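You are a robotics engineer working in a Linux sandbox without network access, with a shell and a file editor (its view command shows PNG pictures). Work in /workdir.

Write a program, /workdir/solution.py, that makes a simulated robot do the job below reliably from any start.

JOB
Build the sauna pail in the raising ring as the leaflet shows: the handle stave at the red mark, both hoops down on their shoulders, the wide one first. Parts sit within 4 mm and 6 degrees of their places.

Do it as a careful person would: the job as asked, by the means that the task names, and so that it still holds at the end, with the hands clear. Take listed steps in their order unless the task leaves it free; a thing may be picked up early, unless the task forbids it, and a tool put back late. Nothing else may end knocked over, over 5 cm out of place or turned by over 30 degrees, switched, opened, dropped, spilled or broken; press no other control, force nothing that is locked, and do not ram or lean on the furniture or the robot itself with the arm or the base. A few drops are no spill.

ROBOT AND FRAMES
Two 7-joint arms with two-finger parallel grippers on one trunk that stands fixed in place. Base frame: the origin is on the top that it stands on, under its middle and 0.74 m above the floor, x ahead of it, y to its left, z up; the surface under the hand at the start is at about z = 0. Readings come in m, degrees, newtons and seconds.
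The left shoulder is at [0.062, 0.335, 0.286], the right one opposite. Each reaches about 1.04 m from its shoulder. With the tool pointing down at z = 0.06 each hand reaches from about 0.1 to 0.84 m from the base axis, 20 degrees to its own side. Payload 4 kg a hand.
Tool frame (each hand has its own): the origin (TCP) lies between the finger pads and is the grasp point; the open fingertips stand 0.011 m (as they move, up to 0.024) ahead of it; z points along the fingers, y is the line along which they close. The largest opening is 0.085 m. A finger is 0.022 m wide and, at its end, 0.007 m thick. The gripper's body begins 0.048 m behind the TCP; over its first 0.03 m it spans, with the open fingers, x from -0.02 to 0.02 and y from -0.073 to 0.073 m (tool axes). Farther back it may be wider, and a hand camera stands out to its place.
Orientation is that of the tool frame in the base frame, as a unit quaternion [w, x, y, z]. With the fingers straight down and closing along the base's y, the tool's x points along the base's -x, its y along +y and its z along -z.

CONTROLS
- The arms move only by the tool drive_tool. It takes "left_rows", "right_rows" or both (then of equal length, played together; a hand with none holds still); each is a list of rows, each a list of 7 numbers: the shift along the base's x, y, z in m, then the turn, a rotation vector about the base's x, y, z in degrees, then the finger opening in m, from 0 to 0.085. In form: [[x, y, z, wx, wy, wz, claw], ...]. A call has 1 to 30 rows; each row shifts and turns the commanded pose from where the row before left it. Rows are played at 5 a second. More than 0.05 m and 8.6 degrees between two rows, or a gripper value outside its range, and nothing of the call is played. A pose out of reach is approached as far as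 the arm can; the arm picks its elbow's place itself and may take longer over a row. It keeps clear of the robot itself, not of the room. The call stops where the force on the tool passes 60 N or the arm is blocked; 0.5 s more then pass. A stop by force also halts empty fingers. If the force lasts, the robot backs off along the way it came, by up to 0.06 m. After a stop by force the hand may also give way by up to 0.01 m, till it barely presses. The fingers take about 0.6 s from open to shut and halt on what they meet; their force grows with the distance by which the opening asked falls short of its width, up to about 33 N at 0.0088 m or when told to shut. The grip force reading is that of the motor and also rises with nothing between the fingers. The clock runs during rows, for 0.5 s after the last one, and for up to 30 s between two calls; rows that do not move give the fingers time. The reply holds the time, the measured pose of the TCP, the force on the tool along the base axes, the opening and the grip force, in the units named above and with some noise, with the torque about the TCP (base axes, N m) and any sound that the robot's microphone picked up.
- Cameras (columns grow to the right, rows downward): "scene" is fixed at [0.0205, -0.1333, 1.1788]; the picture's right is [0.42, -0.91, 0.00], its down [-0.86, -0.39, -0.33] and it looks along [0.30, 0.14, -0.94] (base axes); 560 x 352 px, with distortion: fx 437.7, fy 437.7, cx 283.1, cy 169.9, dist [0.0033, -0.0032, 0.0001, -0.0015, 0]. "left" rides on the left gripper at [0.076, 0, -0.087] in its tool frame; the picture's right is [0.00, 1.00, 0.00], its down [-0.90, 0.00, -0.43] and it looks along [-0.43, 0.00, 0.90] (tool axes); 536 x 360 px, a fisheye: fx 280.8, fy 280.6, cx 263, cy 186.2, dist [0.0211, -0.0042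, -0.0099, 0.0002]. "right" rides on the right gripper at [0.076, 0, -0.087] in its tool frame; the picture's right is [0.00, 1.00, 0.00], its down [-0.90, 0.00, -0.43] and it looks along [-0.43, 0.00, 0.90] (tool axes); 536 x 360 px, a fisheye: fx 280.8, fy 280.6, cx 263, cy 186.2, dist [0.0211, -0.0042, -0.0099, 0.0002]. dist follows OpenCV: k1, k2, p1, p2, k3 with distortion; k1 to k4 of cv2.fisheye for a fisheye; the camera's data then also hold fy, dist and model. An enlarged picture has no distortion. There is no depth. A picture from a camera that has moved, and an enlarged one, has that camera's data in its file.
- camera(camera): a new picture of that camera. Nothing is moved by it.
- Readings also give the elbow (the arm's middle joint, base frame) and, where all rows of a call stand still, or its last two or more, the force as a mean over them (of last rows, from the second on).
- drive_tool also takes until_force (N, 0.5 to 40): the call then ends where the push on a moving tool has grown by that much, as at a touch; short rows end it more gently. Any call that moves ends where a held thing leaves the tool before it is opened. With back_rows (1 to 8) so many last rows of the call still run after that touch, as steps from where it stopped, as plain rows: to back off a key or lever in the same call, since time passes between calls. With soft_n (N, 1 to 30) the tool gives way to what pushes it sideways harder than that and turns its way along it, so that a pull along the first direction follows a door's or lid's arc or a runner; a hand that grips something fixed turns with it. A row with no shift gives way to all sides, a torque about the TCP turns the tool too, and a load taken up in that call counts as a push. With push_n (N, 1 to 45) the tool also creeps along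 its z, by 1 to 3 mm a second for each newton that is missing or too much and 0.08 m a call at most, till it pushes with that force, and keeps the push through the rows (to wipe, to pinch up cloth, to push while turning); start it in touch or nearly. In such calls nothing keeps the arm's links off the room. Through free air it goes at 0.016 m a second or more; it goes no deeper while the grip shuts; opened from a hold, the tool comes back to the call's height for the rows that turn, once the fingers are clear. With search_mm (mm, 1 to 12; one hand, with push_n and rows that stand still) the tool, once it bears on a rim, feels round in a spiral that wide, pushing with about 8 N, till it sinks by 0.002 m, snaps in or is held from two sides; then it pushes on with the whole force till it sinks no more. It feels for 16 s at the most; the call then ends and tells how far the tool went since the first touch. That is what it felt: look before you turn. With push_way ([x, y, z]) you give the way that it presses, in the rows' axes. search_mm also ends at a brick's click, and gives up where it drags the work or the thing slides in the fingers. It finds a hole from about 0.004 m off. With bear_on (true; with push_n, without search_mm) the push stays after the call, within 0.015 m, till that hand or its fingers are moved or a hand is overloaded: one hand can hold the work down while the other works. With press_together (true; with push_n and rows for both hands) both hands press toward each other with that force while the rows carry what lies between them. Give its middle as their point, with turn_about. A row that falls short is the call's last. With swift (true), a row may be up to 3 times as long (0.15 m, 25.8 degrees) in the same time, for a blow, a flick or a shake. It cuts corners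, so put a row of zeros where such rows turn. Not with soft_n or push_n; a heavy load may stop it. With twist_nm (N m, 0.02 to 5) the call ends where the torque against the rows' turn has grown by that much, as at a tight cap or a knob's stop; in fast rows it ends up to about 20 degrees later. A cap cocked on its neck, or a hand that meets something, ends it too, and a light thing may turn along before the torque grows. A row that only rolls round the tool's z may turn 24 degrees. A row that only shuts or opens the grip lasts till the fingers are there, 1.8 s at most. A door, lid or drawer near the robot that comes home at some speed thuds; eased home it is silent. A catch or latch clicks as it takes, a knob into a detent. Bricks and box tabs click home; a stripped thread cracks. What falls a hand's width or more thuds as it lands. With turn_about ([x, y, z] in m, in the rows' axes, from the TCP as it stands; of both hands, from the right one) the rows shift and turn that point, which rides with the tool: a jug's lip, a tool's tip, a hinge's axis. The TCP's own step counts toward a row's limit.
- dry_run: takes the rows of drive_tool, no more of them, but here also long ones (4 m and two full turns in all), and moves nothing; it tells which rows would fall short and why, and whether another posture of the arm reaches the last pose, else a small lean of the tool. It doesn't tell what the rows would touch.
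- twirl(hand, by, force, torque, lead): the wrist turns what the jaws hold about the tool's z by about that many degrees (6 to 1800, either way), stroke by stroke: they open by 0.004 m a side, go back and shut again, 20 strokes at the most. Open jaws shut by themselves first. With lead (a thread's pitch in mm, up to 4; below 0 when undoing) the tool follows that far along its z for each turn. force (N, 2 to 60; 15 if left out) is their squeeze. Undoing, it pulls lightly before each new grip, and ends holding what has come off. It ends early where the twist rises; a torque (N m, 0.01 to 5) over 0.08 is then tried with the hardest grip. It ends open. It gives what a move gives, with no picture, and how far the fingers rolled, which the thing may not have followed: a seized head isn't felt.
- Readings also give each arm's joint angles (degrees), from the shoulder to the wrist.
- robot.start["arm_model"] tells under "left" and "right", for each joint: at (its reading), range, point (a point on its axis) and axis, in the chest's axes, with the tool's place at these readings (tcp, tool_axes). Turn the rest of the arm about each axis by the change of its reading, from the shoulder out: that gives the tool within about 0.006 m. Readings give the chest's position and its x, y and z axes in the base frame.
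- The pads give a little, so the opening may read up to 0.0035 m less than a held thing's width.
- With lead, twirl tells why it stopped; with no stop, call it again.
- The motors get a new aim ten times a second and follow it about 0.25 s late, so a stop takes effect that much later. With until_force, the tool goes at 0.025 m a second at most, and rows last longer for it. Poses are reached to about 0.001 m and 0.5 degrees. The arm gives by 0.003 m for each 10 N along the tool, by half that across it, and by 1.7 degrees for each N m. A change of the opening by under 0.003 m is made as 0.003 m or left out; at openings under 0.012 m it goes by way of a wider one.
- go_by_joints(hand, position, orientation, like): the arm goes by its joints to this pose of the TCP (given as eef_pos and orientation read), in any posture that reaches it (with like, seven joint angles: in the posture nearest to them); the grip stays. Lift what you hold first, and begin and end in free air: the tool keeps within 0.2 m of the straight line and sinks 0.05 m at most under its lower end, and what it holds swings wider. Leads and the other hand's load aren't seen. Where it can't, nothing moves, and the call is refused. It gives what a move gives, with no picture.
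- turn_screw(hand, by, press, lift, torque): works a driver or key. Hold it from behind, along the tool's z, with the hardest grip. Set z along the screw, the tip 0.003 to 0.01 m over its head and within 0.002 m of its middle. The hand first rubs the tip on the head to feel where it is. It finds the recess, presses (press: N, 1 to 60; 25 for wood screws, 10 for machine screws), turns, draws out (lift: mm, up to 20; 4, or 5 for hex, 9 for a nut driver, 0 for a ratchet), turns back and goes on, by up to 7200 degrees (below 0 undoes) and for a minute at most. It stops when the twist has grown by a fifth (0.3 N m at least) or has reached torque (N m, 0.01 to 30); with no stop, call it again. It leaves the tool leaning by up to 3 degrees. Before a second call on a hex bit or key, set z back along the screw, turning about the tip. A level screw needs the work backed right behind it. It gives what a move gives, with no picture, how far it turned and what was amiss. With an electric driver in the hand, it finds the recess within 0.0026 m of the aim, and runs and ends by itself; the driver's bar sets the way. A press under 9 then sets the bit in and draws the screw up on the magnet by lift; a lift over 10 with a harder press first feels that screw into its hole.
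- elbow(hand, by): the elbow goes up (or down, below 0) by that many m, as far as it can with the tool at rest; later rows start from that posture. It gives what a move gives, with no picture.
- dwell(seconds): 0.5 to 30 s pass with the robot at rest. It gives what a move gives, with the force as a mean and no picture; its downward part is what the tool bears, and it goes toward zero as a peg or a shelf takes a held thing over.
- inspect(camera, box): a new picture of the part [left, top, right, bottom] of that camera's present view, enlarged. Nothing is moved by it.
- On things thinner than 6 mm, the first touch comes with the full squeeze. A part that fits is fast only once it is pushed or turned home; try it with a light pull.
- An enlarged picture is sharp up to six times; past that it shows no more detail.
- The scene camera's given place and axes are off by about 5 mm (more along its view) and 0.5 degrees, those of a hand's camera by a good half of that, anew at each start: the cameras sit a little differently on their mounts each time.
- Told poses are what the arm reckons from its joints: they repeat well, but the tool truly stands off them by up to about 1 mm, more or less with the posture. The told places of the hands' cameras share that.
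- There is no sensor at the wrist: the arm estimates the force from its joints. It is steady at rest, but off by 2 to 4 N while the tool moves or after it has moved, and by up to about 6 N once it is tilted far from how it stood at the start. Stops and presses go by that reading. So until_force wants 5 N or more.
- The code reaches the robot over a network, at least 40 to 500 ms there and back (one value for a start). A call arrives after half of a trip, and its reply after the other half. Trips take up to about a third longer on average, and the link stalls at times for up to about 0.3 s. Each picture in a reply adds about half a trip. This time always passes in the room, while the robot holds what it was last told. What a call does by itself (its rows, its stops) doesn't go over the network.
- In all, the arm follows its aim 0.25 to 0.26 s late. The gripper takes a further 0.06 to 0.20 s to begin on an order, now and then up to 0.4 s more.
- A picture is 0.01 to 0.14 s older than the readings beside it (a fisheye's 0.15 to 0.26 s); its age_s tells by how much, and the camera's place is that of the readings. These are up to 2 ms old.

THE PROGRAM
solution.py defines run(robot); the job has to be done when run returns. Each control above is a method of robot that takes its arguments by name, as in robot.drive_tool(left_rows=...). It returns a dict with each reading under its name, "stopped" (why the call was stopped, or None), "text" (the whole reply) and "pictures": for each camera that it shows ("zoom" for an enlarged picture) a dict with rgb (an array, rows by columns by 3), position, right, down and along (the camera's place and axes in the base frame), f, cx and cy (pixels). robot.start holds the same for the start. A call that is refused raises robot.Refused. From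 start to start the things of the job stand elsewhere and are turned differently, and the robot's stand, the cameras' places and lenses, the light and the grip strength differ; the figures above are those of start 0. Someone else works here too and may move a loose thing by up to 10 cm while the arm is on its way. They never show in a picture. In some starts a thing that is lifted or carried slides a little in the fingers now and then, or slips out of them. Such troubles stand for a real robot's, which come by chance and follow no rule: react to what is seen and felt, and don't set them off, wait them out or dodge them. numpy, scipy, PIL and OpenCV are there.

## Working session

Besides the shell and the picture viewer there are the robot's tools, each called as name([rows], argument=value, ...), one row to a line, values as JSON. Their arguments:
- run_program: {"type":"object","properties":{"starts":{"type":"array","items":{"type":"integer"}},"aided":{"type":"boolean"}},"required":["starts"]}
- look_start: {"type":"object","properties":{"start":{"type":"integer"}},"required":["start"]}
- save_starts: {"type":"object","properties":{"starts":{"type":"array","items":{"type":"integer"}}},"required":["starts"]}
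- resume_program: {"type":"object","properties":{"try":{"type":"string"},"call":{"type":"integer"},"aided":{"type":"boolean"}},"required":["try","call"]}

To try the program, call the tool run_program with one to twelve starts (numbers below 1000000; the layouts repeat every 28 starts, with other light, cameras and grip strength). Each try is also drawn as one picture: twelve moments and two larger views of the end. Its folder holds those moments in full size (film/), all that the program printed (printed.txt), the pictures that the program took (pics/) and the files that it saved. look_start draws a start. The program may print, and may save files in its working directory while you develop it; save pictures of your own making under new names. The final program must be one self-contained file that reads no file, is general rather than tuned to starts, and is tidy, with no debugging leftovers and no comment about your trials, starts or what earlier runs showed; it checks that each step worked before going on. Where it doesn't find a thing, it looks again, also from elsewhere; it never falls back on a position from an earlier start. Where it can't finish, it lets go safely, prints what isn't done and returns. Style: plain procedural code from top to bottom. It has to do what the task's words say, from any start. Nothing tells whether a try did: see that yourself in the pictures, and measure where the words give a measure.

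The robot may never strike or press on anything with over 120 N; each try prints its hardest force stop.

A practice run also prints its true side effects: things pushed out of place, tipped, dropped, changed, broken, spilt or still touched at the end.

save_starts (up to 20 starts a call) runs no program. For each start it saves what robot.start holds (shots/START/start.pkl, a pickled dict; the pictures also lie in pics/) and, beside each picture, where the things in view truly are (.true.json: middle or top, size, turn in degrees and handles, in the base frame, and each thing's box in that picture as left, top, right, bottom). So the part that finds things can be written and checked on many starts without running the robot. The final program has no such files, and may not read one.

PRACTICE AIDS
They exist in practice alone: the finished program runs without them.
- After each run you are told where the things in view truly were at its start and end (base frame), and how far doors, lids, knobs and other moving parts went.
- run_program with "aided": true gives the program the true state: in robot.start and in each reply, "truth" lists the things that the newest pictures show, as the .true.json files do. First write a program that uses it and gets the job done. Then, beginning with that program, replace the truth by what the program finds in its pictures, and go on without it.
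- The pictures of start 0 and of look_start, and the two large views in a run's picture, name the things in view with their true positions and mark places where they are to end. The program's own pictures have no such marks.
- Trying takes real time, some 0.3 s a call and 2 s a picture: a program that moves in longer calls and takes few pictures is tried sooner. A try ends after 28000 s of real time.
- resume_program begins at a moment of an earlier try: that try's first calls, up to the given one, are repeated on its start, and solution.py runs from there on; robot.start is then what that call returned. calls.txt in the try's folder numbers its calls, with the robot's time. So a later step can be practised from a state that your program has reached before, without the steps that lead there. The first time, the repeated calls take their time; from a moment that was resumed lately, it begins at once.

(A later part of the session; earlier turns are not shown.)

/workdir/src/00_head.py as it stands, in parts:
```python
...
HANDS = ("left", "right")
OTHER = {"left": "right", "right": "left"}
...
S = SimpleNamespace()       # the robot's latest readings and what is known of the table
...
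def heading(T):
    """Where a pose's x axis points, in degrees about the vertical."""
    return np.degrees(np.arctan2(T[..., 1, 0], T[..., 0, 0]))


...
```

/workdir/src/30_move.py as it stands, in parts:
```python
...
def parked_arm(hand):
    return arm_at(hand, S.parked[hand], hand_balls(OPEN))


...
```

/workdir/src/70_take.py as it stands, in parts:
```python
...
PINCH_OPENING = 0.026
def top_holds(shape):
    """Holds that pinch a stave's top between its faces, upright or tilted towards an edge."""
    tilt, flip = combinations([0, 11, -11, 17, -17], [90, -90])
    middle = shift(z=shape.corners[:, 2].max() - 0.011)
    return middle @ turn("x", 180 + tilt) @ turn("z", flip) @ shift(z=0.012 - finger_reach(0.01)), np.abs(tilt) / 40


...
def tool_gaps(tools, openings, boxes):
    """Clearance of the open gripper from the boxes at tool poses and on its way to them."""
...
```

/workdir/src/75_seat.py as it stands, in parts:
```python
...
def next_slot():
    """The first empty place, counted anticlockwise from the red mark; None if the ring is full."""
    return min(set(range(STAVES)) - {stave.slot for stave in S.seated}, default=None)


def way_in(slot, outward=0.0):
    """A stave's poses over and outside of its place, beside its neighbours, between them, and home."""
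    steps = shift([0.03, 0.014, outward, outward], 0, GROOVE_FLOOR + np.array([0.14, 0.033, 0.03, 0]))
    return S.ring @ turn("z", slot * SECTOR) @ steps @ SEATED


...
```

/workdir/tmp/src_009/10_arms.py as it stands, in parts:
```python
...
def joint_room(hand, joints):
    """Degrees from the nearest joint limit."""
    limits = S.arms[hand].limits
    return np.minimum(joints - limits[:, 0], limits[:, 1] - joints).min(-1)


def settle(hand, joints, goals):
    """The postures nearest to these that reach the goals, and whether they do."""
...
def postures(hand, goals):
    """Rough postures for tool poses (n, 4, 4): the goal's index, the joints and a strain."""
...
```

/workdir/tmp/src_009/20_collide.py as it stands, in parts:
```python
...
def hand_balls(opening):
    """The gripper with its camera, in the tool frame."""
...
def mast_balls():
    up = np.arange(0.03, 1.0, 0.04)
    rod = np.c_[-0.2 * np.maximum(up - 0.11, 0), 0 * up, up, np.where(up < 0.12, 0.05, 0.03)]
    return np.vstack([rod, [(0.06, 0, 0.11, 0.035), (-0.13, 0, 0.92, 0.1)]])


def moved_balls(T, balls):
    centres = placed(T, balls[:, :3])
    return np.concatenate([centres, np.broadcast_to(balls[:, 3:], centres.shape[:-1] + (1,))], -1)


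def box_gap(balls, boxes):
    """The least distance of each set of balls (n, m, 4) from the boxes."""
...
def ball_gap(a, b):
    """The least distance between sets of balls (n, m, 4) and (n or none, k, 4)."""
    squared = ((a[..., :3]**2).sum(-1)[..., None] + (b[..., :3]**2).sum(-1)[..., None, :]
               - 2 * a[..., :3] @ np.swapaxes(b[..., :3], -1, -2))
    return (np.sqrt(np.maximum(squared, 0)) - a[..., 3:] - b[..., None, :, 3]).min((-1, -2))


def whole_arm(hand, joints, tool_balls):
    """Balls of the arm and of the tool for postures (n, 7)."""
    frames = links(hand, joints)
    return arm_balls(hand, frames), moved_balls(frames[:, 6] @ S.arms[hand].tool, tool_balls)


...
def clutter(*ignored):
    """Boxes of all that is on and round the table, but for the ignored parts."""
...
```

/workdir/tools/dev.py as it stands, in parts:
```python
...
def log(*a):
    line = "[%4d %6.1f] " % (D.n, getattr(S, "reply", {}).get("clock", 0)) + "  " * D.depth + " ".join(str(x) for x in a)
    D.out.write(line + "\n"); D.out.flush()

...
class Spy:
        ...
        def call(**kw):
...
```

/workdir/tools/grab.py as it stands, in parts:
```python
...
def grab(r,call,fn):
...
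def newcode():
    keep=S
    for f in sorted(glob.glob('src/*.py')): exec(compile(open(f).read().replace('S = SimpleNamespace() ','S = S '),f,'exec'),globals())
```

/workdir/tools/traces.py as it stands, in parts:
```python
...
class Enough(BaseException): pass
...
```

```bash
cd /workdir && cat src/75_seat.py src/80_hoops.py
```

```text
# ---------------------------------------------------------------- standing the staves in the ring

def next_slot():
    """The first empty place, counted anticlockwise from the red mark; None if the ring is full."""
    return min(set(range(STAVES)) - {stave.slot for stave in S.seated}, default=None)


def way_in(slot, outward=0.0):
    """A stave's poses over and outside of its place, beside its neighbours, between them, and home."""
    steps = shift([0.03, 0.014, outward, outward], 0, GROOVE_FLOOR + np.array([0.14, 0.033, 0.03, 0]))
    return S.ring @ turn("z", slot * SECTOR) @ steps @ SEATED


def plan_seat(hand, hold, start=None):
    """The postures in which this hand, with this hold, stands a stave in the next place, or None."""
    tools = way_in(next_slot()) @ hold
    along = np.array([tools[0] + share * (tools[1] - tools[0]) for share in (0, 0.3, 0.6)] + list(tools[1:]))
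    gap = min(box_gap(moved_balls(along, hand_balls(0.011)), clutter()).min(),
              tool_gaps(tools[3:], np.array([PINCH_OPENING]), clutter())[0])
    if gap < 0.0:
        return None
    return choose(hand, tools[None], [200 * max(0, 0.004 - gap)], hand_balls(PINCH_OPENING), clutter(),
                  parked_arm(OTHER[hand]), 0.1, start)


def seating_holds(hand, shape):
    """The top holds with which this hand can stand a stave in the next place, and their costs."""
    holds, costs = top_holds(shape)
    plans = [plan_seat(hand, hold, S.parked[hand]) for hold in holds]
    costs = costs + [plan[2] if plan else np.inf for plan in plans]
    return holds[np.isfinite(costs)], costs[np.isfinite(costs)]


def plan_stave(stave, hands, least_gap):
    """How to take a stave: by its top if it stands and can go straight in, else across it."""
    plans = []
    if stave.pose[2, 2] > 0.9:
        for hand in hands:
            holds, costs = seating_holds(hand, stave.shape)
            plans.append(plan_take(stave, hand, holds, np.full(len(holds), PINCH_OPENING), costs, least_gap))
    direct = any(plans)
    if not direct:
        plans = [plan_take(stave, hand, *side_holds(stave, seating_holds(OTHER[hand], stave.shape)[0]), least_gap)
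                 for hand in hands]
    plan = min(filter(None, plans), key=lambda plan: plan.cost, default=None)
    if plan:
        plan.direct = direct
    return plan


def plan_handover(giver, taker):
    """The taker's hold and both arms' postures for passing the stave over free table, or None."""
    stave = S.held[giver]
    given = inverse(stave.grip)
    holds, costs = seating_holds(taker, stave.shape)
    giving = moved_balls(given, hand_balls(S.width[giver] + 0.016))
    gaps = np.min([ball_gap(moved_balls(holds @ shift(z=-back), hand_balls(0.036)), giving) for back in (0, 0.03)], 0)
    costs = costs + 100 * np.maximum(0, 0.012 - gaps)
    for k in [k for k in np.argsort(costs) if gaps[k] > 0.003][:4]:
        spots = S.random.uniform([0.25, -0.35, 0.2], [0.48, 0.35, 0.3], (20000, 3))
        places = pose(Rotation.random(len(spots), S.random).as_matrix(), spots)
        gives, takes = places @ given, places @ holds[k]
        keep = ((gives[:, 2, 2] < -0.3) & (takes[:, 2, 2] < -0.3) & (np.abs(spots[:, 1] - S.ring[1, 3]) > 0.17)
                & ((takes - gives)[:, 1, 2] * SIDE[giver] > 0.5))
        gives, takes = gives[keep][:300], takes[keep][:300]
        total = 3 * gives[:, 2, 3]
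        for hand, tools in ((giver, gives), (taker, takes)):
            index, joints, strain = postures(hand, tools)
            least = np.full(len(tools), np.inf)
            np.minimum.at(least, index, strain + effort(S.joints[hand], joints))
            total = total + least
        for n in np.argsort(total)[:20]:
            give = choose(giver, (gives[n] @ shift(z=[-0.07, 0]))[None], [0], carried_balls(giver), obstacles(),
                          standing_arm(taker))
            if give:
                other = np.concatenate(whole_arm(giver, give[1][1:], hand_balls(S.width[giver])), 1)[0]
                receive = choose(taker, (takes[n] @ shift(z=[-0.08, 0]))[None], [0], hand_balls(0.036), obstacles(),
                                 other[other[:, 3] > 0.021])
                if receive:
                    return holds[k], give[1][1], receive[1][0]
    return None


def hand_over(giver):
    """Passes the stave to the other hand, which takes it by its top; returns whether it could."""
    taker, stave = OTHER[giver], S.held[giver]
    for _ in range(3):
        park(taker)
        plan = plan_handover(giver, taker) if len(seating_holds(taker, stave.shape)[0]) else None
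        if plan is None:
            return False
        hold, giving, taking = plan
        travel(giver, giving)
        set_fingers(taker, 0.036)
        travel(taker, taking)
        distance, angle = check_grip(giver, [snap(hand, held_middle(giver), 0.1) for hand in HANDS],
                                     stave.grip @ TURNED_OVER)
        if distance < 0.01 and angle < 10:
            break
    else:
        return False
    goal = S.tool[giver] @ stave.grip @ hold
    feel_to(taker, goal @ shift(z=-0.04))
    feel_to(taker, goal, 10)
    set_fingers(taker, 0.0)
    if not 0.004 < S.width[taker] < 0.016:
        let_go(taker, 0.036, 0.08)
        raise Setback(f"the {taker} hand did not get hold of the stave's top")
    stave.grip, S.held[taker] = inverse(S.tool[taker]) @ S.tool[giver] @ stave.grip, stave
    let_go(giver, S.width[giver] + 0.02, 0.07)
    return True


def watch(hand):
    """Pictures of the held part from the hand's own camera and, face on, from the other hand's."""
    target, face = held_middle(hand), S.tool[hand][:3, 1]
    directions = upward([[40], [52], [64]], np.arange(0.0, 360.0, 20.0))
    eyes = target + 0.3 * directions
    body = moved_balls(S.tool[hand], hand_balls(S.width[hand]))
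    sight = np.insert(np.linspace(target + 0.04 * directions, eyes, 12, axis=1), 3, 0.0, axis=2)
    costs = 3 * (1 - np.abs(directions @ face)) + 100 * np.maximum(0, 0.015 - ball_gap(sight, body))
    side_view = look(OTHER[hand], target, directions, 0.3, 0.13, costs)
    return [snap(hand, target, 0.1)] + [side_view] * (side_view is not None)


def present(hand):
    """Brings the pinched stave over the next place and measures there how it is held."""
    stave = S.held[hand]
    plan = plan_seat(hand, inverse(stave.grip))
    for _ in range(2):
        if plan:
            park(OTHER[hand])
            travel(hand, plan[1][0])
            _, angle = check_grip(hand, watch(hand), pinched_grips(stave), PINCHED)
            plan = plan_seat(hand, inverse(stave.grip))
            if plan and angle < 20:
                return
    raise Setback("the stave cannot go in as it is held")


def seat(hand):
    """Stands the held stave in the next place of the ring and checks that it stands there."""
    stave = S.held[hand]
    for outward in (-0.0004, -0.002, 0.0012, -0.0034):
        present(hand)
        way = way_in(next_slot(), outward)
        tools = way @ inverse(stave.grip)
        for goal in (tools[1], tools[2], shift(z=-0.002) @ tools[3]):
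            if drive(hand, goal, 0.004, until_force=10):
                break
        if S.width[hand] < EMPTY:
            raise Setback("the stave slipped out on its way down")
        if (S.tool[hand] @ stave.grip)[2, 3] < way[3, 2, 3] + 0.004:
            break
        for goal in tools[2::-1]:
            if goal[2, 3] > S.tool[hand][2, 3] - 0.004:
                feel_to(hand, goal, 25)
    else:
        raise Setback("the stave does not go down into the groove")
    let_go(hand, PINCH_OPENING)
    drive(hand, shift(z=0.05) @ S.tool[hand])
    stave.pose, stave.slot = way_in(next_slot())[3], next_slot()
    S.seated.append(stave)
    if not stands(stave, [snap(side, stave.pose[:3, 3], 0.12) for side in HANDS]):
        rise(hand)
        check_pail()


def stands(stave, pics):
    """Whether the pictures show the stave upright in its place."""
    hiders = boxes_of([other for other in S.seated if other is not stave]) + [(S.ring, np.array([0.09, 0.09, RING_TOP]))]
    T, share = fit(pics, stave.shape, [stave.pose], hiders, tries=2)
    off = difference(stave.pose, T)
    log("stands", stave.slot, "%.2f" % share, (difference(np.eye(4), inverse(stave.pose) @ T) * [1000, 1000, 1000, 57, 57, 57]).round(1))
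    return share > 0.3 and np.linalg.norm(off * [1, 1, 0.4, 0.03, 0.03, 0.02]) < (0.005 if stave.slot else 0.0035)


def pail_views(tilt):
    """Pictures of the pail from the left and from the right."""
    pics, sides = [], np.array([0, 20, -20, 40, -40])
    for hand in HANDS:
        park(OTHER[hand])
        pics.append(look(hand, placed(S.ring, [0, 0, 0.09]), upward([[tilt], [tilt - 8]], 90 * SIDE[hand] + sides),
                         0.33, 0.13, np.abs(sides) / 30 + [[0], [0.5]]))
    if not all(pics):
        raise Setback("the cameras get no view of the pail")
    return pics


def check_pail():
    """Makes sure that the staves in the ring stand in their places; any other counts as loose again."""
    doubtful = S.seated
    for tilt in (35, 20, 48):
        pics = pail_views(tilt)
        doubtful = [stave for stave in doubtful if not stands(stave, pics)]
        if not doubtful:
            return
    S.seated = [stave for stave in S.seated if not any(stave is one for one in doubtful)]
    raise Setback("a stave does not stand in its place")


def in_the_way(slot):
    """The loose staves that lie where the next stave has to come down."""
    way = way_in(slot)
    balls = moved_balls(np.linspace(way[1:], way[0], 6).reshape(-1, 4, 4), S.plain.balls)
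    return [stave for stave in S.loose if box_gap(balls, boxes_of([stave])).min() < 0.004]


def next_stave():
    """Picks the stave to take next, with a plan: what is in the way first, then from the ring out."""
    wanted = [stave for stave in S.loose if (stave.shape is S.handle) == (next_slot() == 0)]
    if not wanted:
        raise Setback("no stave for the next place is to be seen")
    wanted = in_the_way(next_slot()) or sorted(wanted, key=lambda stave: (
        min(apart(stave.pose, S.ring)[0], 0.2) - 0.03 * (stave.pose[2, 2] > 0.9)))
    near = sorted([stave for stave in S.loose if apart(stave.pose, wanted[0].pose)[0] < 0.16],
                  key=lambda stave: apart(stave.pose, wanted[0].pose)[0])
    for staves, least_gap in ((wanted, 0.003), (wanted, 0.001), (near, 0.001)):
        for stave in staves:
            plan = None if covered(stave) else plan_stave(stave, HANDS, least_gap)
            if plan:
                return stave, plan
    return min(near, key=covered), None


def add_stave():
    """Stands one more stave in the ring, or else moves one to where it is better taken."""
    stave, plan = next_stave()
    hand = plan.hand if plan else HANDS[int(stave.pose[1, 3] < 0)]
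    pics = study(hand, stave)
    if covered(stave):
        return
    plan = plan_stave(stave, [hand], 0.0005) or plan_stave(stave, [OTHER[hand]], 0.0005)
    if plan is None:
        plan = plan_drag(stave, hand) or plan_drag(stave, OTHER[hand])
        if plan is None:
            raise Setback("a stave can be neither taken nor slid out")
        drag(stave, plan)
        return
    hand = plan.hand
    take(stave, plan, pics)
    if not plan.direct:
        check_grip(hand, [snap(hand, held_middle(hand), 0.1)], stave.grip[None])
    fits = (stave.shape is S.handle) == (next_slot() == 0) and not in_the_way(next_slot())
    if fits and plan.direct:
        seat(hand)
    elif fits and hand_over(hand):
        seat(OTHER[hand])
    else:
        put_down(hand)
        survey()


# ---------------------------------------------------------------- putting the hoops on

def wall_holds(shape):
    """Holds that pinch a hoop's wall from above."""
    radius, _, half_height = shape.corners.max(0)
    angle, flip = combinations(np.arange(0, 360, 15), [90, -90])
    return (turn("z", angle) @ shift(radius - 0.0013, 0, half_height - 0.007) @ turn("x", 180) @ turn("z", flip)
            @ shift(z=-finger_reach(0.002)))


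def take_hoop(hoop):
    """Measures a hoop from close by and lifts it by its wall; returns the hand that holds it."""
    hand = HANDS[int(hoop.pose[1, 3] < 0)]
    park(OTHER[hand])
    hiders = not_staves() + boxes_of(S.loose)
    pics = close_views(hand, hoop.pose[:3, 3], placed(hoop.pose, hoop.shape.balls[:, :3]), hiders)
    hoop.pose, share = fit(pics, hoop.shape, [hoop.pose], hiders)
    log("hoop share", share)
    if share < 0.3:
        raise Setback("a hoop is not where it was seen")
    holds = wall_holds(hoop.shape)
    for hand in (hand, OTHER[hand]):
        plan = plan_take(hoop, hand, holds, np.full(len(holds), PINCH_OPENING), np.zeros(len(holds)), 0.002)
        if plan:
            take(hoop, plan, pics)
            check_grip(hand, [snap(hand, held_middle(hand), 0.1)], hoop.grip[None])
            return hand
    raise Setback("a hoop cannot be taken as it lies")


def way_over(hoop, angles):
    """Tool poses (n, 4, 4, 4) that put the hoop on, with the hand at these angles from the red mark.

    The hoop comes down tilted, hooks its far side behind the staves, and then sinks its near side."""
    radius, _, half_height = hoop.shape.corners.max(0)
    hold = inverse(hoop.grip)
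    hold = shift(-radius, 0, half_height) @ turn("z", -np.degrees(np.arctan2(hold[1, 3], hold[0, 3]))) @ hold
    bare = placed(hold, [0, 0, finger_reach(0.002)])[2]
    near_side = shift(radius + np.array([-0.002, -0.003, 0.0012, 0.0012]), 0,
                      PAIL_TOP + np.array([0.1, 0.005, 0.002, 0.0005 - bare]))
    return S.ring @ turn("z", angles)[:, None] @ near_side @ turn("y", [-6, -6, -6, -3]) @ hold


def slip_over(hand):
    """Lowers the held hoop over the handle and the staves' tops, and lets it slide down them."""
    hoop, angles = S.held[hand], np.arange(0.0, 360.0, 15.0)
    tools = way_over(hoop, angles)
    handle = boxes_of([stave for stave in S.seated if stave.slot == 0])
    gaps = tool_gaps(tools[:, -1], np.full(len(tools), PINCH_OPENING), handle + S.leaflet)
    park(OTHER[hand])
    best = choose(hand, tools, 100 * np.maximum(0, 0.04 - gaps), hand_balls(PINCH_OPENING), clutter(),
                  standing_arm(OTHER[hand]), 0.1)
    if best is None:
        raise Setback("the hand finds no way to lower the hoop")
    travel(hand, best[1][0])
    for _ in range(3):
        check_grip(hand, watch(hand), hoop.grip[None])
        tools = way_over(hoop, angles[best[:1],])[0]
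        any(drive(hand, goal, 0.005, until_force=7) for goal in tools)
        if S.tool[hand][2, 3] < tools[-1, 2, 3] + 0.003:
            break
        feel_to(hand, shift(z=tools[0, 2, 3] - S.tool[hand][2, 3]) @ S.tool[hand])
    else:
        raise Setback("the hoop does not go over the staves")
    let_go(hand, 0.016)
    rise(hand)


def rim(hoop, poses, side):
    """Points along the hoop's lower (-1) or upper (1) rim."""
    radius, _, half_height = hoop.shape.corners.max(0)
    return placed(poses, circle(radius, side * half_height, 36))


def find_on_pail(hoop, shoulder):
    """How the hoop hangs on the pail: where a copper-red band shows against the pale staves."""
    radius, _, half_height = hoop.shape.corners.max(0)
    lift, tilt, side = combinations(np.arange(-0.0015, 0.09, 0.0015), [0, 1, 2, 4, 7, 10, 13, 16, 20], np.arange(0, 360, 20))
    poses = S.ring @ turn("z", side) @ shift(z=shoulder + half_height + lift) @ turn("y", tilt)
    heights = rim(hoop, poses, -1)[..., 2]
    poses = poses[(heights.min(1) > shoulder - 0.002) & (heights.max(1) < PAIL_TOP + 0.006)]
    scores = 0.0
    for pic in pail_views(55):
        red = np.log((pic.rgb[..., 0] + 0.02) / (pic.rgb[..., 1] + 0.02))
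        red = np.clip((red - np.median(red)) / 0.3, 0, 1)
        points = placed(poses, circle(radius, 0, 36))
        front = (unit(points - poses[:, None, :3, 3]) * unit(pic.eye[:3, 3] - points)).sum(-1) > 0.25
        shown = front & in_view(pic, points)
        for z, weight in ((-half_height - 0.002, -1), (0.002 - half_height, 1), (half_height - 0.001, 1), (half_height + 0.004, -1)):
            colours = sample(red, project(pic, placed(poses, circle(radius, z, 36))))
            scores = scores + weight * (colours * shown).sum(1) / (4 * shown.sum(1) + 4)
    log("band score", "%.2f" % scores.max())
    if scores.max() < 0.4:
        raise Setback("the next hoop is neither on the table nor on the pail")
    return poses[scores.argmax()]


def press_hoop(hoop):
    """Presses the highest side of a hoop that has stuck on the staves down with shut fingers."""
    top = rim(hoop, hoop.pose, 1)
    point, tilt = (k.astype(int) for k in combinations(np.argsort(-top[:, 2])[:7], [12, 20, 30]))
    outward = np.degrees(np.arctan2(*(top[point] - S.ring[:3, 3]).T[1::-1]))
    touch = (shift(*top[point].T) @ turn("z", outward) @ turn("y", tilt) @ turn("x", 180)
             @ shift(0.0095, 0, -finger_reach(0)))
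    sequences = shift(z=[0.15, 0.01]) @ touch[:, None]
    gaps = box_gap(moved_balls(sequences[:, 1], hand_balls(0)[hand_balls(0)[:, 3] > 0.01]), clutter(hoop))
    costs = tilt / 20 + 300 * (top[:, 2].max() - top[point, 2]) + 1000 * np.maximum(0, 0.004 - gaps)
    plans = [(choose(hand, sequences, costs, hand_balls(0), clutter(), parked_arm(OTHER[hand]), 0.1), hand) for hand in HANDS]
    best, hand = min(plans, key=lambda plan: plan[0][2] if plan[0] else np.inf)
    if best is None:
        raise Setback("no hand gets to the hoop to press it down")
    park(OTHER[hand])
    travel(hand, best[1][0])
    set_fingers(hand, 0.0)
    feel_to(hand, sequences[best[0], 1])
    down = unit([np.cos(np.radians(outward[best[0]])), np.sin(np.radians(outward[best[0]])), -20])
    drive(hand, shift(*0.03 * down) @ S.tool[hand], 0.003, until_force=12)
    feel_to(hand, sequences[best[0], 0], 25)


def add_hoop():
    """Puts the next hoop on, and helps it down if it hangs on the staves' tops or sticks below them."""
    hoop, shoulder = S.hoops[S.hoops_on], GROOVE_FLOOR + SHOULDERS[S.hoops_on]
    if hoop.pose is not None:
        if S.hoops_on == 0:
            check_pail()
        slip_over(take_hoop(hoop))
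    for _ in range(4):
        hoop.pose = find_on_pail(hoop, shoulder)
        highest = rim(hoop, hoop.pose, -1)[:, 2].max()
        if highest < shoulder + 0.003:
            S.hoops_on += 1
            return
        if highest > PAIL_TOP - 0.004:
            slip_over(take_hoop(hoop))
        else:
            press_hoop(hoop)
    raise Setback("a hoop does not go down onto its shoulder")
```

```bash
cd /workdir && cat tools/traces.py tools/dev.py tools/grab.py tools/replay.py tools/mk.sh tools/f.sh tools/ev.sh tools/sub.py; ls runs | tail -30; df -h . | tail -1
```

```text
LIMIT = 12
class Enough(BaseException): pass
for _n in "take drag take_hoop slip_over hand_over seat put_down free_hands find_ring press_hoop check_pail".split(): traced(_n)
traced("survey", world)
traced("calibrate", lambda r, *a: "%.2f mm %s" % (r * 1000, S.ring[:2, 3]))
traced("study", lambda r, hand, s: brief(s) + " %.2f " % s.share + true_off(s.pose, s.shape))
traced("next_stave", lambda r: brief(r), True)
traced("plan_handover", lambda r, *a: r is not None, True)
traced("fit", lambda r, pics, shape, *a: "%.2f %s" % (r[1], true_off(r[0], shape)), True) if 0 else None
traced("check_grip", lambda r, hand, *a: "%.1f mm %.1f deg " % (r[0] * 1000, r[1]) + true_off(S.tool[hand] @ S.held[hand].grip, S.held[hand].shape))
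traced("stands", lambda r, s, *a: "%s %s" % (r, true_off(s.pose, s.shape)))
traced("snap", lambda r, hand, *a: hand, True)
_add_stave = add_stave
def add_stave():
    checkpoint()
    if len(S.seated) >= LIMIT: raise Enough()
    _add_stave()
def resumed():
    S.ring_pics = [0]; S.stock_taken = True; S.setbacks = 0; upgrade(); build(); withdraw()
def upgrade():
    for shape, handle in ((S.plain, False), (S.handle, True)): vars(shape).update(vars(stave_shape(handle)))
_add_hoop = add_hoop
def add_hoop():
    checkpoint(); _add_hoop()
traced("find_on_pail", lambda r, hoop, *a: "z %.4f tilt %.0f " % (r[2, 3], np.degrees(np.arccos(r[2, 2]))) + str([(t["name"], t["centre"], t.get("tilt")) for t in D.truth or [] if "hoop" in t["name"]]))


# ================================================================ development wrapper
import pickle, os, traceback, copy
D = SimpleNamespace(calls=[], n=0, depth=0, out=None, truth={}, offline=False, start=None)
RESUME = None
np.set_printoptions(precision=4, suppress=True, linewidth=200)

def log(*a):
    line = "[%4d %6.1f] " % (D.n, getattr(S, "reply", {}).get("clock", 0)) + "  " * D.depth + " ".join(str(x) for x in a)
    D.out.write(line + "\n"); D.out.flush()

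def slim(reply):
    r = dict(reply)
    if r.get("pictures"):
        r["pictures"] = {k: {a: b for a, b in v.items() if a != "rgb"} for k, v in r["pictures"].items()}
    return r

class Spy:
    def __init__(self, robot, start):
        self.robot, self.start, self.Refused = robot, start, robot.Refused
    def __getattr__(self, name):
        def call(**kw):
            try:
                reply = getattr(self.robot, name)(**kw)
            except self.Refused as e:
                D.n += 1; D.calls.append((name, kw, str(e))); log("REFUSED", name, e); raise
            D.n += 1
            D.calls.append((name, kw, slim(reply)))
            if reply.get("truth"): D.truth = reply["truth"]
            if name == "drive_tool":
                for h in HANDS:
                    if h + "_rows" in kw:
                        s = np.array(kw[h + "_rows"])
                        log("drive", h[0], (s[:, :3].sum(0) * 1000).round(1), s[:, 3:6].sum(0).round(1), "claw", s[-1, 6], {k: v for k, v in kw.items() if "rows" not in k or k == "back_rows"} or "",
                            "F", reply[h + "_contact_force"], "w", reply[h + "_grip_width"], reply["stopped"] or "")
            elif reply.get("stopped"): log(name, "STOPPED", reply["stopped"])
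            text = reply.get("text", "")
            for word in ("thud", "click", "crack", "sound", "heard"):
                if word in text: log("SOUND", [l for l in text.split("\n") if word in l]); break
            return reply
        return call

def true_off(T, shape):
    if not D.truth: return ""
    c = placed(T, [0, 0, 0.036 if shape is S.handle else 0])
    t = min(D.truth, key=lambda t: np.linalg.norm(t["centre"] - c))
    return "truth %s %s tilt %s (mine %.0f)" % (t["name"], ((t["centre"] - c) * 1000).round(0), t.get("tilt"), np.degrees(np.arccos(T[2, 2])))

def brief(x):
    if isinstance(x, SimpleNamespace):
        if hasattr(x, "rgb"): return "pic"
        if hasattr(x, "shape") and getattr(x, "pose", None) is not None:
            return "<%s %s z%.2f>" % ("handle" if x.shape is S.handle else "stave" if x.shape is S.plain else "part", x.pose[:3, 3].round(3), x.pose[2, 2])
        if hasattr(x, "hold"): return "<plan %s open %.3f cost %.1f %s>" % (x.hand, x.opening, x.cost, "direct" if getattr(x, "direct", 0) else "")
        return "ns"
    if isinstance(x, (list, tuple)): return "[" + ",".join(brief(y) for y in x[:4]) + "]"
    if isinstance(x, np.ndarray): return "array" if x.size > 7 else str(x)
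    if isinstance(x, (float, np.floating)): return "%.4f" % x
    return str(x)[:40]

def traced(name, after=None, quiet=False):
    inner = globals().get(name)
    if inner is None: return
    def outer(*a, **k):
        if not quiet: log(name, *map(brief, a))
        D.depth += 1; t0 = time.process_time()
        try:
            r = inner(*a, **k)
        except Setback as e:
            if not getattr(e, "told", 0): e.told = 1; log("!!SETBACK in", name, e)
            raise
        finally:
            D.depth -= 1
        if after: log(name, "->", after(r, *a), "(%.1fs)" % (time.process_time() - t0))
        return r
    globals()[name] = outer

def checkpoint():
    if not D.offline:
        state = {k: v for k, v in vars(S).items() if k not in ("robot", "ring_pics")}
        pickle.dump((state, D.start), open("ck_%d.pkl" % D.n, "wb")); pickle.dump(D.calls, open("calls.pkl", "wb"))
    log("CHECKPOINT seated", len(S.seated), "hoops", S.hoops_on)

def world(*a):
    return "\n" + "\n".join("      %s %.2f %s" % (brief(p), getattr(p, "share", 0), true_off(p.pose, p.shape)) for p in S.loose + S.hoops[S.hoops_on:] + list(S.racks.values()) if p.pose is not None)

exec(open("/workdir/tools/traces.py").read()) if os.path.exists("/workdir/tools/traces.py") else print("no traces")
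_run = run

def run(robot):
    D.out = open(os.devnull if D.offline else "log.txt", "w") if D.out is None else D.out
    D.truth = robot.start.get("truth")
    try:
        if RESUME:
            state, D.start = pickle.load(open(RESUME, "rb")); vars(S).update(state)
            D.n = int(RESUME.split("_")[-1][:-4]); S.robot = Spy(robot, D.start); D.calls.append(("resume", RESUME, slim(robot.start)))
            note(robot.start); resumed()
        else:
            D.start = slim(robot.start); D.start["pictures"] = {k: dict(v, rgb=np.zeros(v["rgb"].shape[:2] + (0,))) for k, v in robot.start["pictures"].items()}
            D.calls.append(("start", None, D.start)); _run(Spy(robot, robot.start))
    except Enough:
        pass
    except Exception:
        log(traceback.format_exc()); print(traceback.format_exc()[-600:])
        if D.offline: raise
    finally:
        if not D.offline: pickle.dump(D.calls, open("calls.pkl", "wb"))
    print("seated", len(S.seated), "hoops", S.hoops_on, "setbacks", S.setbacks, "clock", S.reply["clock"], "calls", D.n)
# grab(run, call, fn): replays own code up to function fn at that call; returns its args (state is left in S)
exec(open('/workdir/tmp/r1.py').read().split("def patch")[0])
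def grab(r,call,fn):
    g=globals(); box=[]
    def patch():
        D.out=open('/dev/null','w'); old=g[fn]
        def f(*a,**k):
            if D.n>=call: box.append(a); g[fn]=old; raise Done('')
            return old(*a,**k)
        g[fn]=f
    g['patch']=patch
    cks=[int(f.split('_')[-1][:-4]) for f in glob.glob(f'runs/{r}/ck_*.pkl')]
    c=max([c for c in cks if c<call or (c==call and fn in('next_stave','add_stave'))],default=None)
    import io,contextlib
    with contextlib.redirect_stdout(io.StringIO()): replay('runs/'+r,c,True)
    return box[0]
def newcode():
    keep=S
    for f in sorted(glob.glob('src/*.py')): exec(compile(open(f).read().replace('S = SimpleNamespace() ','S = S '),f,'exec'),globals())
# exec this, then replay('runs/xxx', own=True/False)
import sys,os,pickle,glob,cv2,time as _time
os.chdir('/workdir')
class Done(BaseException): pass
class Replay:
    class Refused(Exception): pass
    def __init__(self,folder,skip=0):
        self.folder=folder; self.calls=pickle.load(open(folder+'/calls.pkl','rb')); self.start=self.calls[0][2]; self.k=1
        self.n=int(self.calls[0][1].split('_')[-1][:-4]) if self.calls[0][0]=='resume' else 0
        self.files=sorted(glob.glob(folder+'/pics/*_zoom.png'),key=lambda f:int(f.split('/')[-1].split('_')[0]))[-sum(x[0]=='inspect' for x in self.calls):]
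        self.n0=self.n; old=int(folder.split('/')[1][:3])<10
        while self.n<skip:
            c=self.calls[self.k]; self.k+=1
            if not isinstance(c[2],str): self.start=c[2] if c[0]!='inspect' else self.start
            self.n+=not(old and isinstance(c[2],str))
    def __getattr__(self,name):
        def call(**kw):
            if self.k>=len(self.calls): raise Done('end of log')
            n,k,r=self.calls[self.k]; self.k+=1
            if n!=name: raise Done('diverged at %d: %s vs %s'%(self.n,name,n))
            if isinstance(r,str): raise self.Refused(r)
            self.n+=1
            if name in('inspect','camera'):
                r=dict(r,pictures={c:dict(v,rgb=cv2.imread(self.files[sum(x[0]=='inspect' for x in self.calls[:self.k])-1])[...,::-1]) for c,v in r['pictures'].items()})
            return r
        return call
def replay(folder,call=None,own=False):
    g=globals()
    if own: exec(compile(open(folder+'/solution.py').read(),folder+'/solution.py','exec'),g)
    else:
        for f in sorted(glob.glob('src/*.py'))+['tools/dev.py']: exec(compile(open(f).read(),f,'exec'),g)
    D.offline=True; D.out=sys.stdout; g['time']=SimpleNamespace(sleep=lambda s:None,process_time=_time.process_time,time=_time.time)
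    R=Replay(folder,call or 0)
    g['RESUME']='%s/ck_%d.pkl'%(folder,call) if call else R.calls[0][1] if R.calls[0][0]=='resume' else None
    if 'patch' in g: patch()
    try: run(R)
    except Done as e: print('DONE',e)
#!/bin/bash
# mk.sh [dev [resume-checkpoint]] : builds solution.py
cd /workdir
python3 - "$@" <<'PY'
import glob,sys
src="\n\n\n".join(open(f).read().strip("\n") for f in sorted(glob.glob('src/*.py')))+"\n"
if len(sys.argv)>1:
    dev=open('tools/dev.py').read()
    line=[l for l in dev.split("\n") if l.startswith('exec(open("/workdir/tools/traces.py")')][0]
    dev=dev.replace(line,open('tools/traces.py').read())
    if len(sys.argv)>2: dev=dev.replace("RESUME = None","RESUME = %r"%("/workdir/"+sys.argv[2]))
    src+=dev
open('solution.py','w').write(src); compile(src,'s','exec'); print(len(src.split("\n")),"lines")
PY
f () 
{ 
    awk -v a=$2 -v b=$3 '/^\[/{n=substr($0,2,4)+0} n>=a&&n<=b' runs/$1/log.txt | grep -v "snap ->" | cut -c1-${4:-165}
}
#!/bin/bash
# ev.sh run from to : high level events
awk -v a=${2:-0} -v b=${3:-99999} '/^\[/{n=substr($0,2,4)+0} n>=a&&n<=b' /workdir/runs/$1/log.txt | grep -E "^\[" | grep -E "take <|SETBACK|put_down|drag|plan_handover|left the tool|SOUND|\] seat |press_hoop|study ->" | grep -v "SETBACK.*left the tool" | sed -E 's/\[pic,pic\]//; s/stopped.*left the tool.*/LEFT TOOL/; s/ +/ /g' | cut -c1-${4:-130}
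import re
def sub(f,a,b):
    f='/workdir/src/'+f if '/' not in f else f
    s=open(f).read(); assert s.count(a)>=1,(f,a); open(f,'w').write(s.replace(a,b))
def redef(f,name,new):
    """replace top-level function `name` (or append if absent); new='' deletes"""
    f='/workdir/src/'+f; s=open(f).read()
    m=re.search(r'^def %s\(.*?(?=^def |^# ---|^[A-Z_]+ = |\Z)'%name,s,re.S|re.M)
    new=new.strip('\n')+'\n\n\n' if new else ''
    s=s[:m.start()]+new+s[m.end():] if m else s.rstrip('\n')+'\n\n\n'+new
    open(f,'w').write(s)
004_start0
005_start0
006_start0
007_start1
007_start10
007_start12
007_start13
007_start2
007_start4
007_start5
007_start7
007_start9
008_start0
008_start9
009_start0
009_start2
009_start5
009_start9
010_start28
010_start29
010_start30
010_start31
010_start32
010_start33
010_start34
010_start35
010_start36
010_start38
010_start40
010_start41
/dev/vda        252G  4.4G   77G   6% /
```

```bash
cd /workdir && cp -r src tmp/src_010 && python3 - <<'E'
s=open('tools/dev.py').read()
s=s.replace("""        def call(**kw):
            try:
""","""        def call(**kw):
            if S.reply["clock"] > CLOCK: log("CLOCK CAP"); raise Enough()
            try:
""")
open('tools/dev.py','w').write(s)
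s=open('tools/traces.py').read()
s=s.replace("LIMIT = 12\n","LIMIT = 12\nCLOCK = 3300\n")
open('tools/traces.py','w').write(s)
E
cat tmp/r1.py | head -40; tools/ev.sh 010_start41 | head -40; ls runs/010_start41/ck_* | head -20
```

```text
exec(open('tools/replay.py').read())
IMS=[]
def overlay(pic,items,scale=1,hiders=()):
    im=np.ascontiguousarray(np.clip(pic.rgb*170,0,255).astype(np.uint8))
    for k,(shape,T) in enumerate(items):
        e,o=shown_edges(pic,shape,T,hiders)
        for uv in project(pic,placed(T,e[:,0])): cv2.circle(im,tuple(np.round(uv).astype(int)),1,[(0,0,255),(255,0,0),(0,255,0)][k],-1)
    return im
def grid(ims,cols,out='tmp/a.png',scale=1):
    h=max(i.shape[0] for i in ims);w=max(i.shape[1] for i in ims)
    ims=[np.pad(i if i.ndim==3 else np.dstack([i]*3),((0,h-i.shape[0]),(0,w-i.shape[1]),(0,0))) for i in ims]
    while len(ims)%cols: ims.append(ims[0]*0)
    M=np.vstack([np.hstack(ims[i:i+cols]) for i in range(0,len(ims),cols)])
    cv2.imwrite(out,cv2.resize(M,None,fx=scale,fy=scale,interpolation=cv2.INTER_AREA)[...,::-1])
def patch():
    g=globals(); old=g['check_grip']; D.out=open('/dev/null','w')
    def check_grip(hand,pics,turned=False):
        part=S.held[hand]; E=S.tool[hand]@part.grip
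        r=old(hand,pics,turned); T=S.tool[hand]@part.grip
        print(D.n,len(pics),r,align(pics,part.shape,E,(0.0015,0.001))[1],align(pics,part.shape,T,(0.0015,0.001))[1])
        IMS.append(overlay(pics[0],[(part.shape,E),(part.shape,T)])); raise Done('x')
    g['check_grip']=check_grip
if __name__=='__main__':
  for r,c in (('009_start0',122),('009_start0',180),('009_start2',79),('009_start9',185),('009_start9',125),('009_start9',155)):
    replay('runs/'+r,c,True)
  grid(IMS,3,scale=0.8)
[ 45 182.5] study -> <handle [0.203 0.561 0.031] z0.00> 0.75 truth handle stave [0. 0. 2.] tilt 86 (mine 90) (7.0s)
[ 45 182.5] take <handle [0.203 0.561 0.031] z0.00> <plan left open 0.056 cost -1.3 > 
[ 52 208.4] drive l [ 0. 0. 115.9] [0. 0. 0.] claw 0.0 {'until_force': 25} F [-0.4, -0.1, -3.2] w 0.0 LEFT TOOL
[ 52 210.9] !!SETBACK in take the left hand did not lift its part
[ 73 300.7] study -> <handle [0.182 0.539 0.031] z0.00> 0.83 truth handle stave [1. 0. 1.] tilt 86 (mine 90) (5.8s)
[ 73 300.7] take <handle [0.182 0.539 0.031] z0.00> <plan left open 0.036 cost 0.1 > 
[ 81 330.3] plan_handover -> True (0.3s)
[ 92 355.3] seat right
[ 115 426.8] study -> <stave [0.234 0.454 0.064] z1.00> 0.63 truth pail stave [ 1. -0. 2.] tilt 0 (mine 4) (2.1s)
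[ 115 426.8] take <stave [0.234 0.454 0.064] z1.00> <plan left open 0.027 cost 1.4 > 
[ 123 452.4] plan_handover -> True (0.2s)
[ 134 478.6] seat right
[ 155 542.5] study -> <stave [0.236 0.497 0.064] z0.99> 0.66 truth pail stave [0. 1. 2.] tilt 3 (mine 7) (2.2s)
[ 155 542.5] take <stave [0.236 0.497 0.064] z0.99> <plan left open 0.026 cost 1.7 direct> 
[ 162 568.3] seat left
[ 182 618.3] study -> <stave [ 0.234 -0.098 0.065] z1.00> 0.60 truth pail stave [1. 1. 1.] tilt 0 (mine 4) (2.6s)
[ 182 618.3] take <stave [ 0.234 -0.098 0.065] z1.00> <plan right open 0.026 cost 1.8 direct> 
[ 189 640.6] seat right
[ 207 692.4] study -> <stave [0.308 0.016 0.007] z-0.02> 0.80 truth pail stave [-0. 0. -0.] tilt 95 (mine 91) (1.9s)
[ 207 692.4] take <stave [0.308 0.016 0.007] z-0.02> <plan right open 0.060 cost 4.9 > 
[ 215 717.5] put_down right
[ 242 837.1] study -> <stave [0.359 0.07 0.007] z-0.02> 0.74 truth pail stave [ 0. 1. -0.] tilt 95 (mine 91) (2.3s)
[ 242 837.1] take <stave [0.359 0.07 0.007] z-0.02> <plan left open 0.060 cost 4.8 > 
[ 250 866.4] put_down left
[ 280 973.5] study -> <stave [0.36 0.069 0.007] z-0.03> 0.68 truth pail stave [-1. 1. -0.] tilt 95 (mine 91) (1.8s)
[ 280 973.5] take <stave [0.36 0.069 0.007] z-0.03> <plan left open 0.060 cost 4.7 > 
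[ 288 1001.0] put_down left
[ 320 1114.8] study -> <stave [0.36 0.069 0.007] z-0.02> 0.76 truth pail stave [ 0. 1. -0.] tilt 95 (mine 91) (2.1s)
[ 320 1114.8] take <stave [0.36 0.069 0.007] z-0.02> <plan left open 0.060 cost 4.8 > 
[ 328 1143.7] put_down left
[ 353 1233.8] study -> <stave [0.36 0.069 0.007] z-0.02> 0.74 truth pail stave [ 0. 1. -0.] tilt 95 (mine 91) (1.9s)
[ 353 1233.8] take <stave [0.36 0.069 0.007] z-0.02> <plan left open 0.060 cost 4.8 > 
[ 361 1261.5] put_down left
[ 385 1352.4] study -> <stave [0.36 0.069 0.007] z-0.02> 0.76 truth pail stave [ 1. 1. -0.] tilt 95 (mine 91) (2.0s)
[ 385 1352.4] take <stave [0.36 0.069 0.007] z-0.02> <plan left open 0.060 cost 4.8 > 
[ 393 1380.7] put_down left
[ 416 1467.4] study -> <stave [0.36 0.07 0.007] z-0.02> 0.76 truth pail stave [-0. 0. -0.] tilt 95 (mine 91) (1.7s)
[ 416 1467.4] take <stave [0.36 0.07 0.007] z-0.02> <plan left open 0.060 cost 4.8 > 
[ 423 1487.8] drive l [ 0. 0. 141.4] [0. 0. 0.] claw 0.0 {'until_force': 25} F [0.1, -1.7, -4.3] w 0.0 LEFT TOOL
[ 423 1491.7] !!SETBACK in take the left hand did not lift its part
runs/010_start41/ck_1031.pkl
runs/010_start41/ck_1068.pkl
runs/010_start41/ck_108.pkl
runs/010_start41/ck_1106.pkl
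runs/010_start41/ck_1138.pkl
runs/010_start41/ck_1172.pkl
runs/010_start41/ck_1205.pkl
runs/010_start41/ck_1238.pkl
runs/010_start41/ck_1277.pkl
runs/010_start41/ck_1313.pkl
runs/010_start41/ck_1346.pkl
runs/010_start41/ck_1378.pkl
runs/010_start41/ck_1413.pkl
runs/010_start41/ck_1446.pkl
runs/010_start41/ck_148.pkl
runs/010_start41/ck_1481.pkl
runs/010_start41/ck_1515.pkl
runs/010_start41/ck_1551.pkl
runs/010_start41/ck_1584.pkl
runs/010_start41/ck_1622.pkl
```

```bash
cd /workdir && cat > tmp/s4.py <<'E'
exec(open('tools/grab.py').read())
grab('010_start41',240,'next_stave'); newcode()
print(S.ring, heading(S.ring), next_slot(), S.parked)
for hand in HANDS:
    holds,costs=top_holds(S.plain)
    for hold in holds:
        tools=way_in(next_slot())@hold
        along = np.array([tools[0] + share * (tools[1] - tools[0]) for share in (0, 0.3, 0.6)] + list(tools[1:]))
        g1=box_gap(moved_balls(along, hand_balls(0.011)), clutter()).min(); g2=tool_gaps(tools[3:], np.array([PINCH_OPENING]), clutter())[0]
        idx,j,st=postures(hand,tools[-1:])
        good=np.ones(len(j),bool); gaps=[];rooms=[]
        p=j
        if len(j):
          for k in (3,2,1,0):
            p,r=settle(hand,p,np.repeat(tools[k][None],len(p),0)); good&=r; rooms.append(joint_room(hand,p))
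            arm,tool=whole_arm(hand,p,hand_balls(PINCH_OPENING)); moving=np.concatenate([arm[:,4:],tool],1)
            gaps.append([box_gap(arm[:,4:],clutter()), ball_gap(moving,mast_balls()), ball_gap(moving,parked_arm(OTHER[hand])), ball_gap(moving[:,12:],arm[:,:8])])
          gaps=np.min(gaps,0); rooms=np.min(rooms,0); ok=good&(rooms>3)
          b=np.argmax(np.where(ok,gaps.min(0),-9))
          print(hand, tools[3][:3,3].round(3), tools[3][:3,2].round(2), tools[3][:3,0].round(2),'g %.4f %.4f'%(g1,g2), len(j), ok.sum(), gaps[:,b].round(3), p[b].round())
        else: print(hand,'no postures', tools[3][:3,2].round(2), 'g %.4f %.4f'%(g1,g2))
print(S.arms['left'].limits, S.arms['left'].points)
E
OMP_NUM_THREADS=1 python3 tmp/s4.py
```

```text
[[ 1.     -0.0002  0.      0.2197]
 [ 0.0002  1.      0.      0.1896]
 [ 0.      0.      1.      0.    ]
 [ 0.      0.      0.      1.    ]] 0.013236161490348978 4 {'left': array([ -29.667 ,    4.7801,    0.0942,   75.2391,   -0.008 ,   99.9808, -150.2405]), 'right': array([ 26.8215,   6.754 ,  66.528 ,  76.7415,  -6.2987, 100.4955, 128.4086])}
left no postures [-0.05  0.05 -1.  ] g 0.0062 0.0108
left no postures [-0.05  0.05 -1.  ] g 0.0062 0.0108
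left no postures [-0.19 -0.07 -0.98] g 0.0050 0.0094
left no postures [-0.19 -0.07 -0.98] g 0.0050 0.0094
left no postures [ 0.1   0.18 -0.98] g 0.0050 0.0101
left no postures [ 0.1   0.18 -0.98] g 0.0050 0.0101
left no postures [-0.26 -0.14 -0.95] g 0.0041 0.0087
left no postures [-0.26 -0.14 -0.95] g 0.0041 0.0087
left no postures [ 0.18  0.24 -0.95] g 0.0044 0.0098
left no postures [ 0.18  0.24 -0.95] g 0.0044 0.0098
right [0.179 0.237 0.128] [-0.05  0.05 -1.  ] [0.76 0.66 0.  ] g 0.0062 0.0108 51 41 [ 0.092  0.181 -0.007  0.288] [-121.  -45.  137.   57.   26.   84.  -52.]
right [0.179 0.237 0.128] [-0.05  0.05 -1.  ] [-0.76 -0.66 -0.  ] g 0.0062 0.0108 51 41 [ 0.092  0.163 -0.007  0.287] [-121.  -45.  137.   57.   26.   84.  128.]
right [0.18  0.238 0.128] [-0.19 -0.07 -0.98] [ 0.73  0.65 -0.19] g 0.0050 0.0094 44 36 [0.081 0.175 0.    0.317] [-121.  -56.  126.   40.   31.  101.  -51.]
right [0.18  0.238 0.128] [-0.19 -0.07 -0.98] [-0.73 -0.65  0.19] g 0.0050 0.0094 44 36 [0.081 0.175 0.    0.283] [-121.  -56.  126.   40.   31.  101.  129.]
right [0.177 0.235 0.128] [ 0.1   0.18 -0.98] [0.75 0.63 0.19] g 0.0050 0.0101 57 45 [ 0.106  0.176 -0.011  0.259] [-124.  -40.  131.   70.   37.   73.  -63.]
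right [0.177 0.235 0.128] [ 0.1   0.18 -0.98] [-0.75 -0.63 -0.19] g 0.0050 0.0101 57 45 [ 0.106  0.139 -0.011  0.259] [-124.  -40.  131.   70.   37.   73.  117.]
right [0.181 0.239 0.128] [-0.26 -0.14 -0.95] [ 0.71  0.64 -0.29] g 0.0041 0.0087 44 22 [0.077 0.164 0.006 0.307] [-119.  -63.  114.   27.   41.  112.  -50.]
right [0.181 0.239 0.128] [-0.26 -0.14 -0.95] [-0.71 -0.64  0.29] g 0.0041 0.0087 44 22 [0.077 0.164 0.006 0.279] [-119.  -63.  114.   27.   41.  112.  130.]
right [0.176 0.235 0.128] [ 0.18  0.24 -0.95] [0.74 0.61 0.29] g 0.0044 0.0098 58 42 [ 0.116  0.158 -0.011  0.242] [-125.  -38.  128.   77. -136.  -69.  110.]
right [0.176 0.235 0.128] [ 0.18  0.24 -0.95] [-0.74 -0.61 -0.29] g 0.0044 0.0098 58 42 [ 0.115  0.127 -0.011  0.243] [-125.  -38.  128.   77.   44.   69.  110.]
[[-175.  175.]
 [-126.  126.]
 [-175.  175.]
 [   2.  145.]
 [-175.  175.]
 [-117.  117.]
 [-175.  175.]] [[0.0601 0.3301 0.1574]
 [0.0601 0.3355 0.2857]
 [0.0601 0.3419 0.4961]
 [0.0602 0.3355 0.7065]
 [0.0601 0.3291 0.9149]
 [0.0601 0.329  1.0208]
 [0.0601 0.3287 1.1883]]
```

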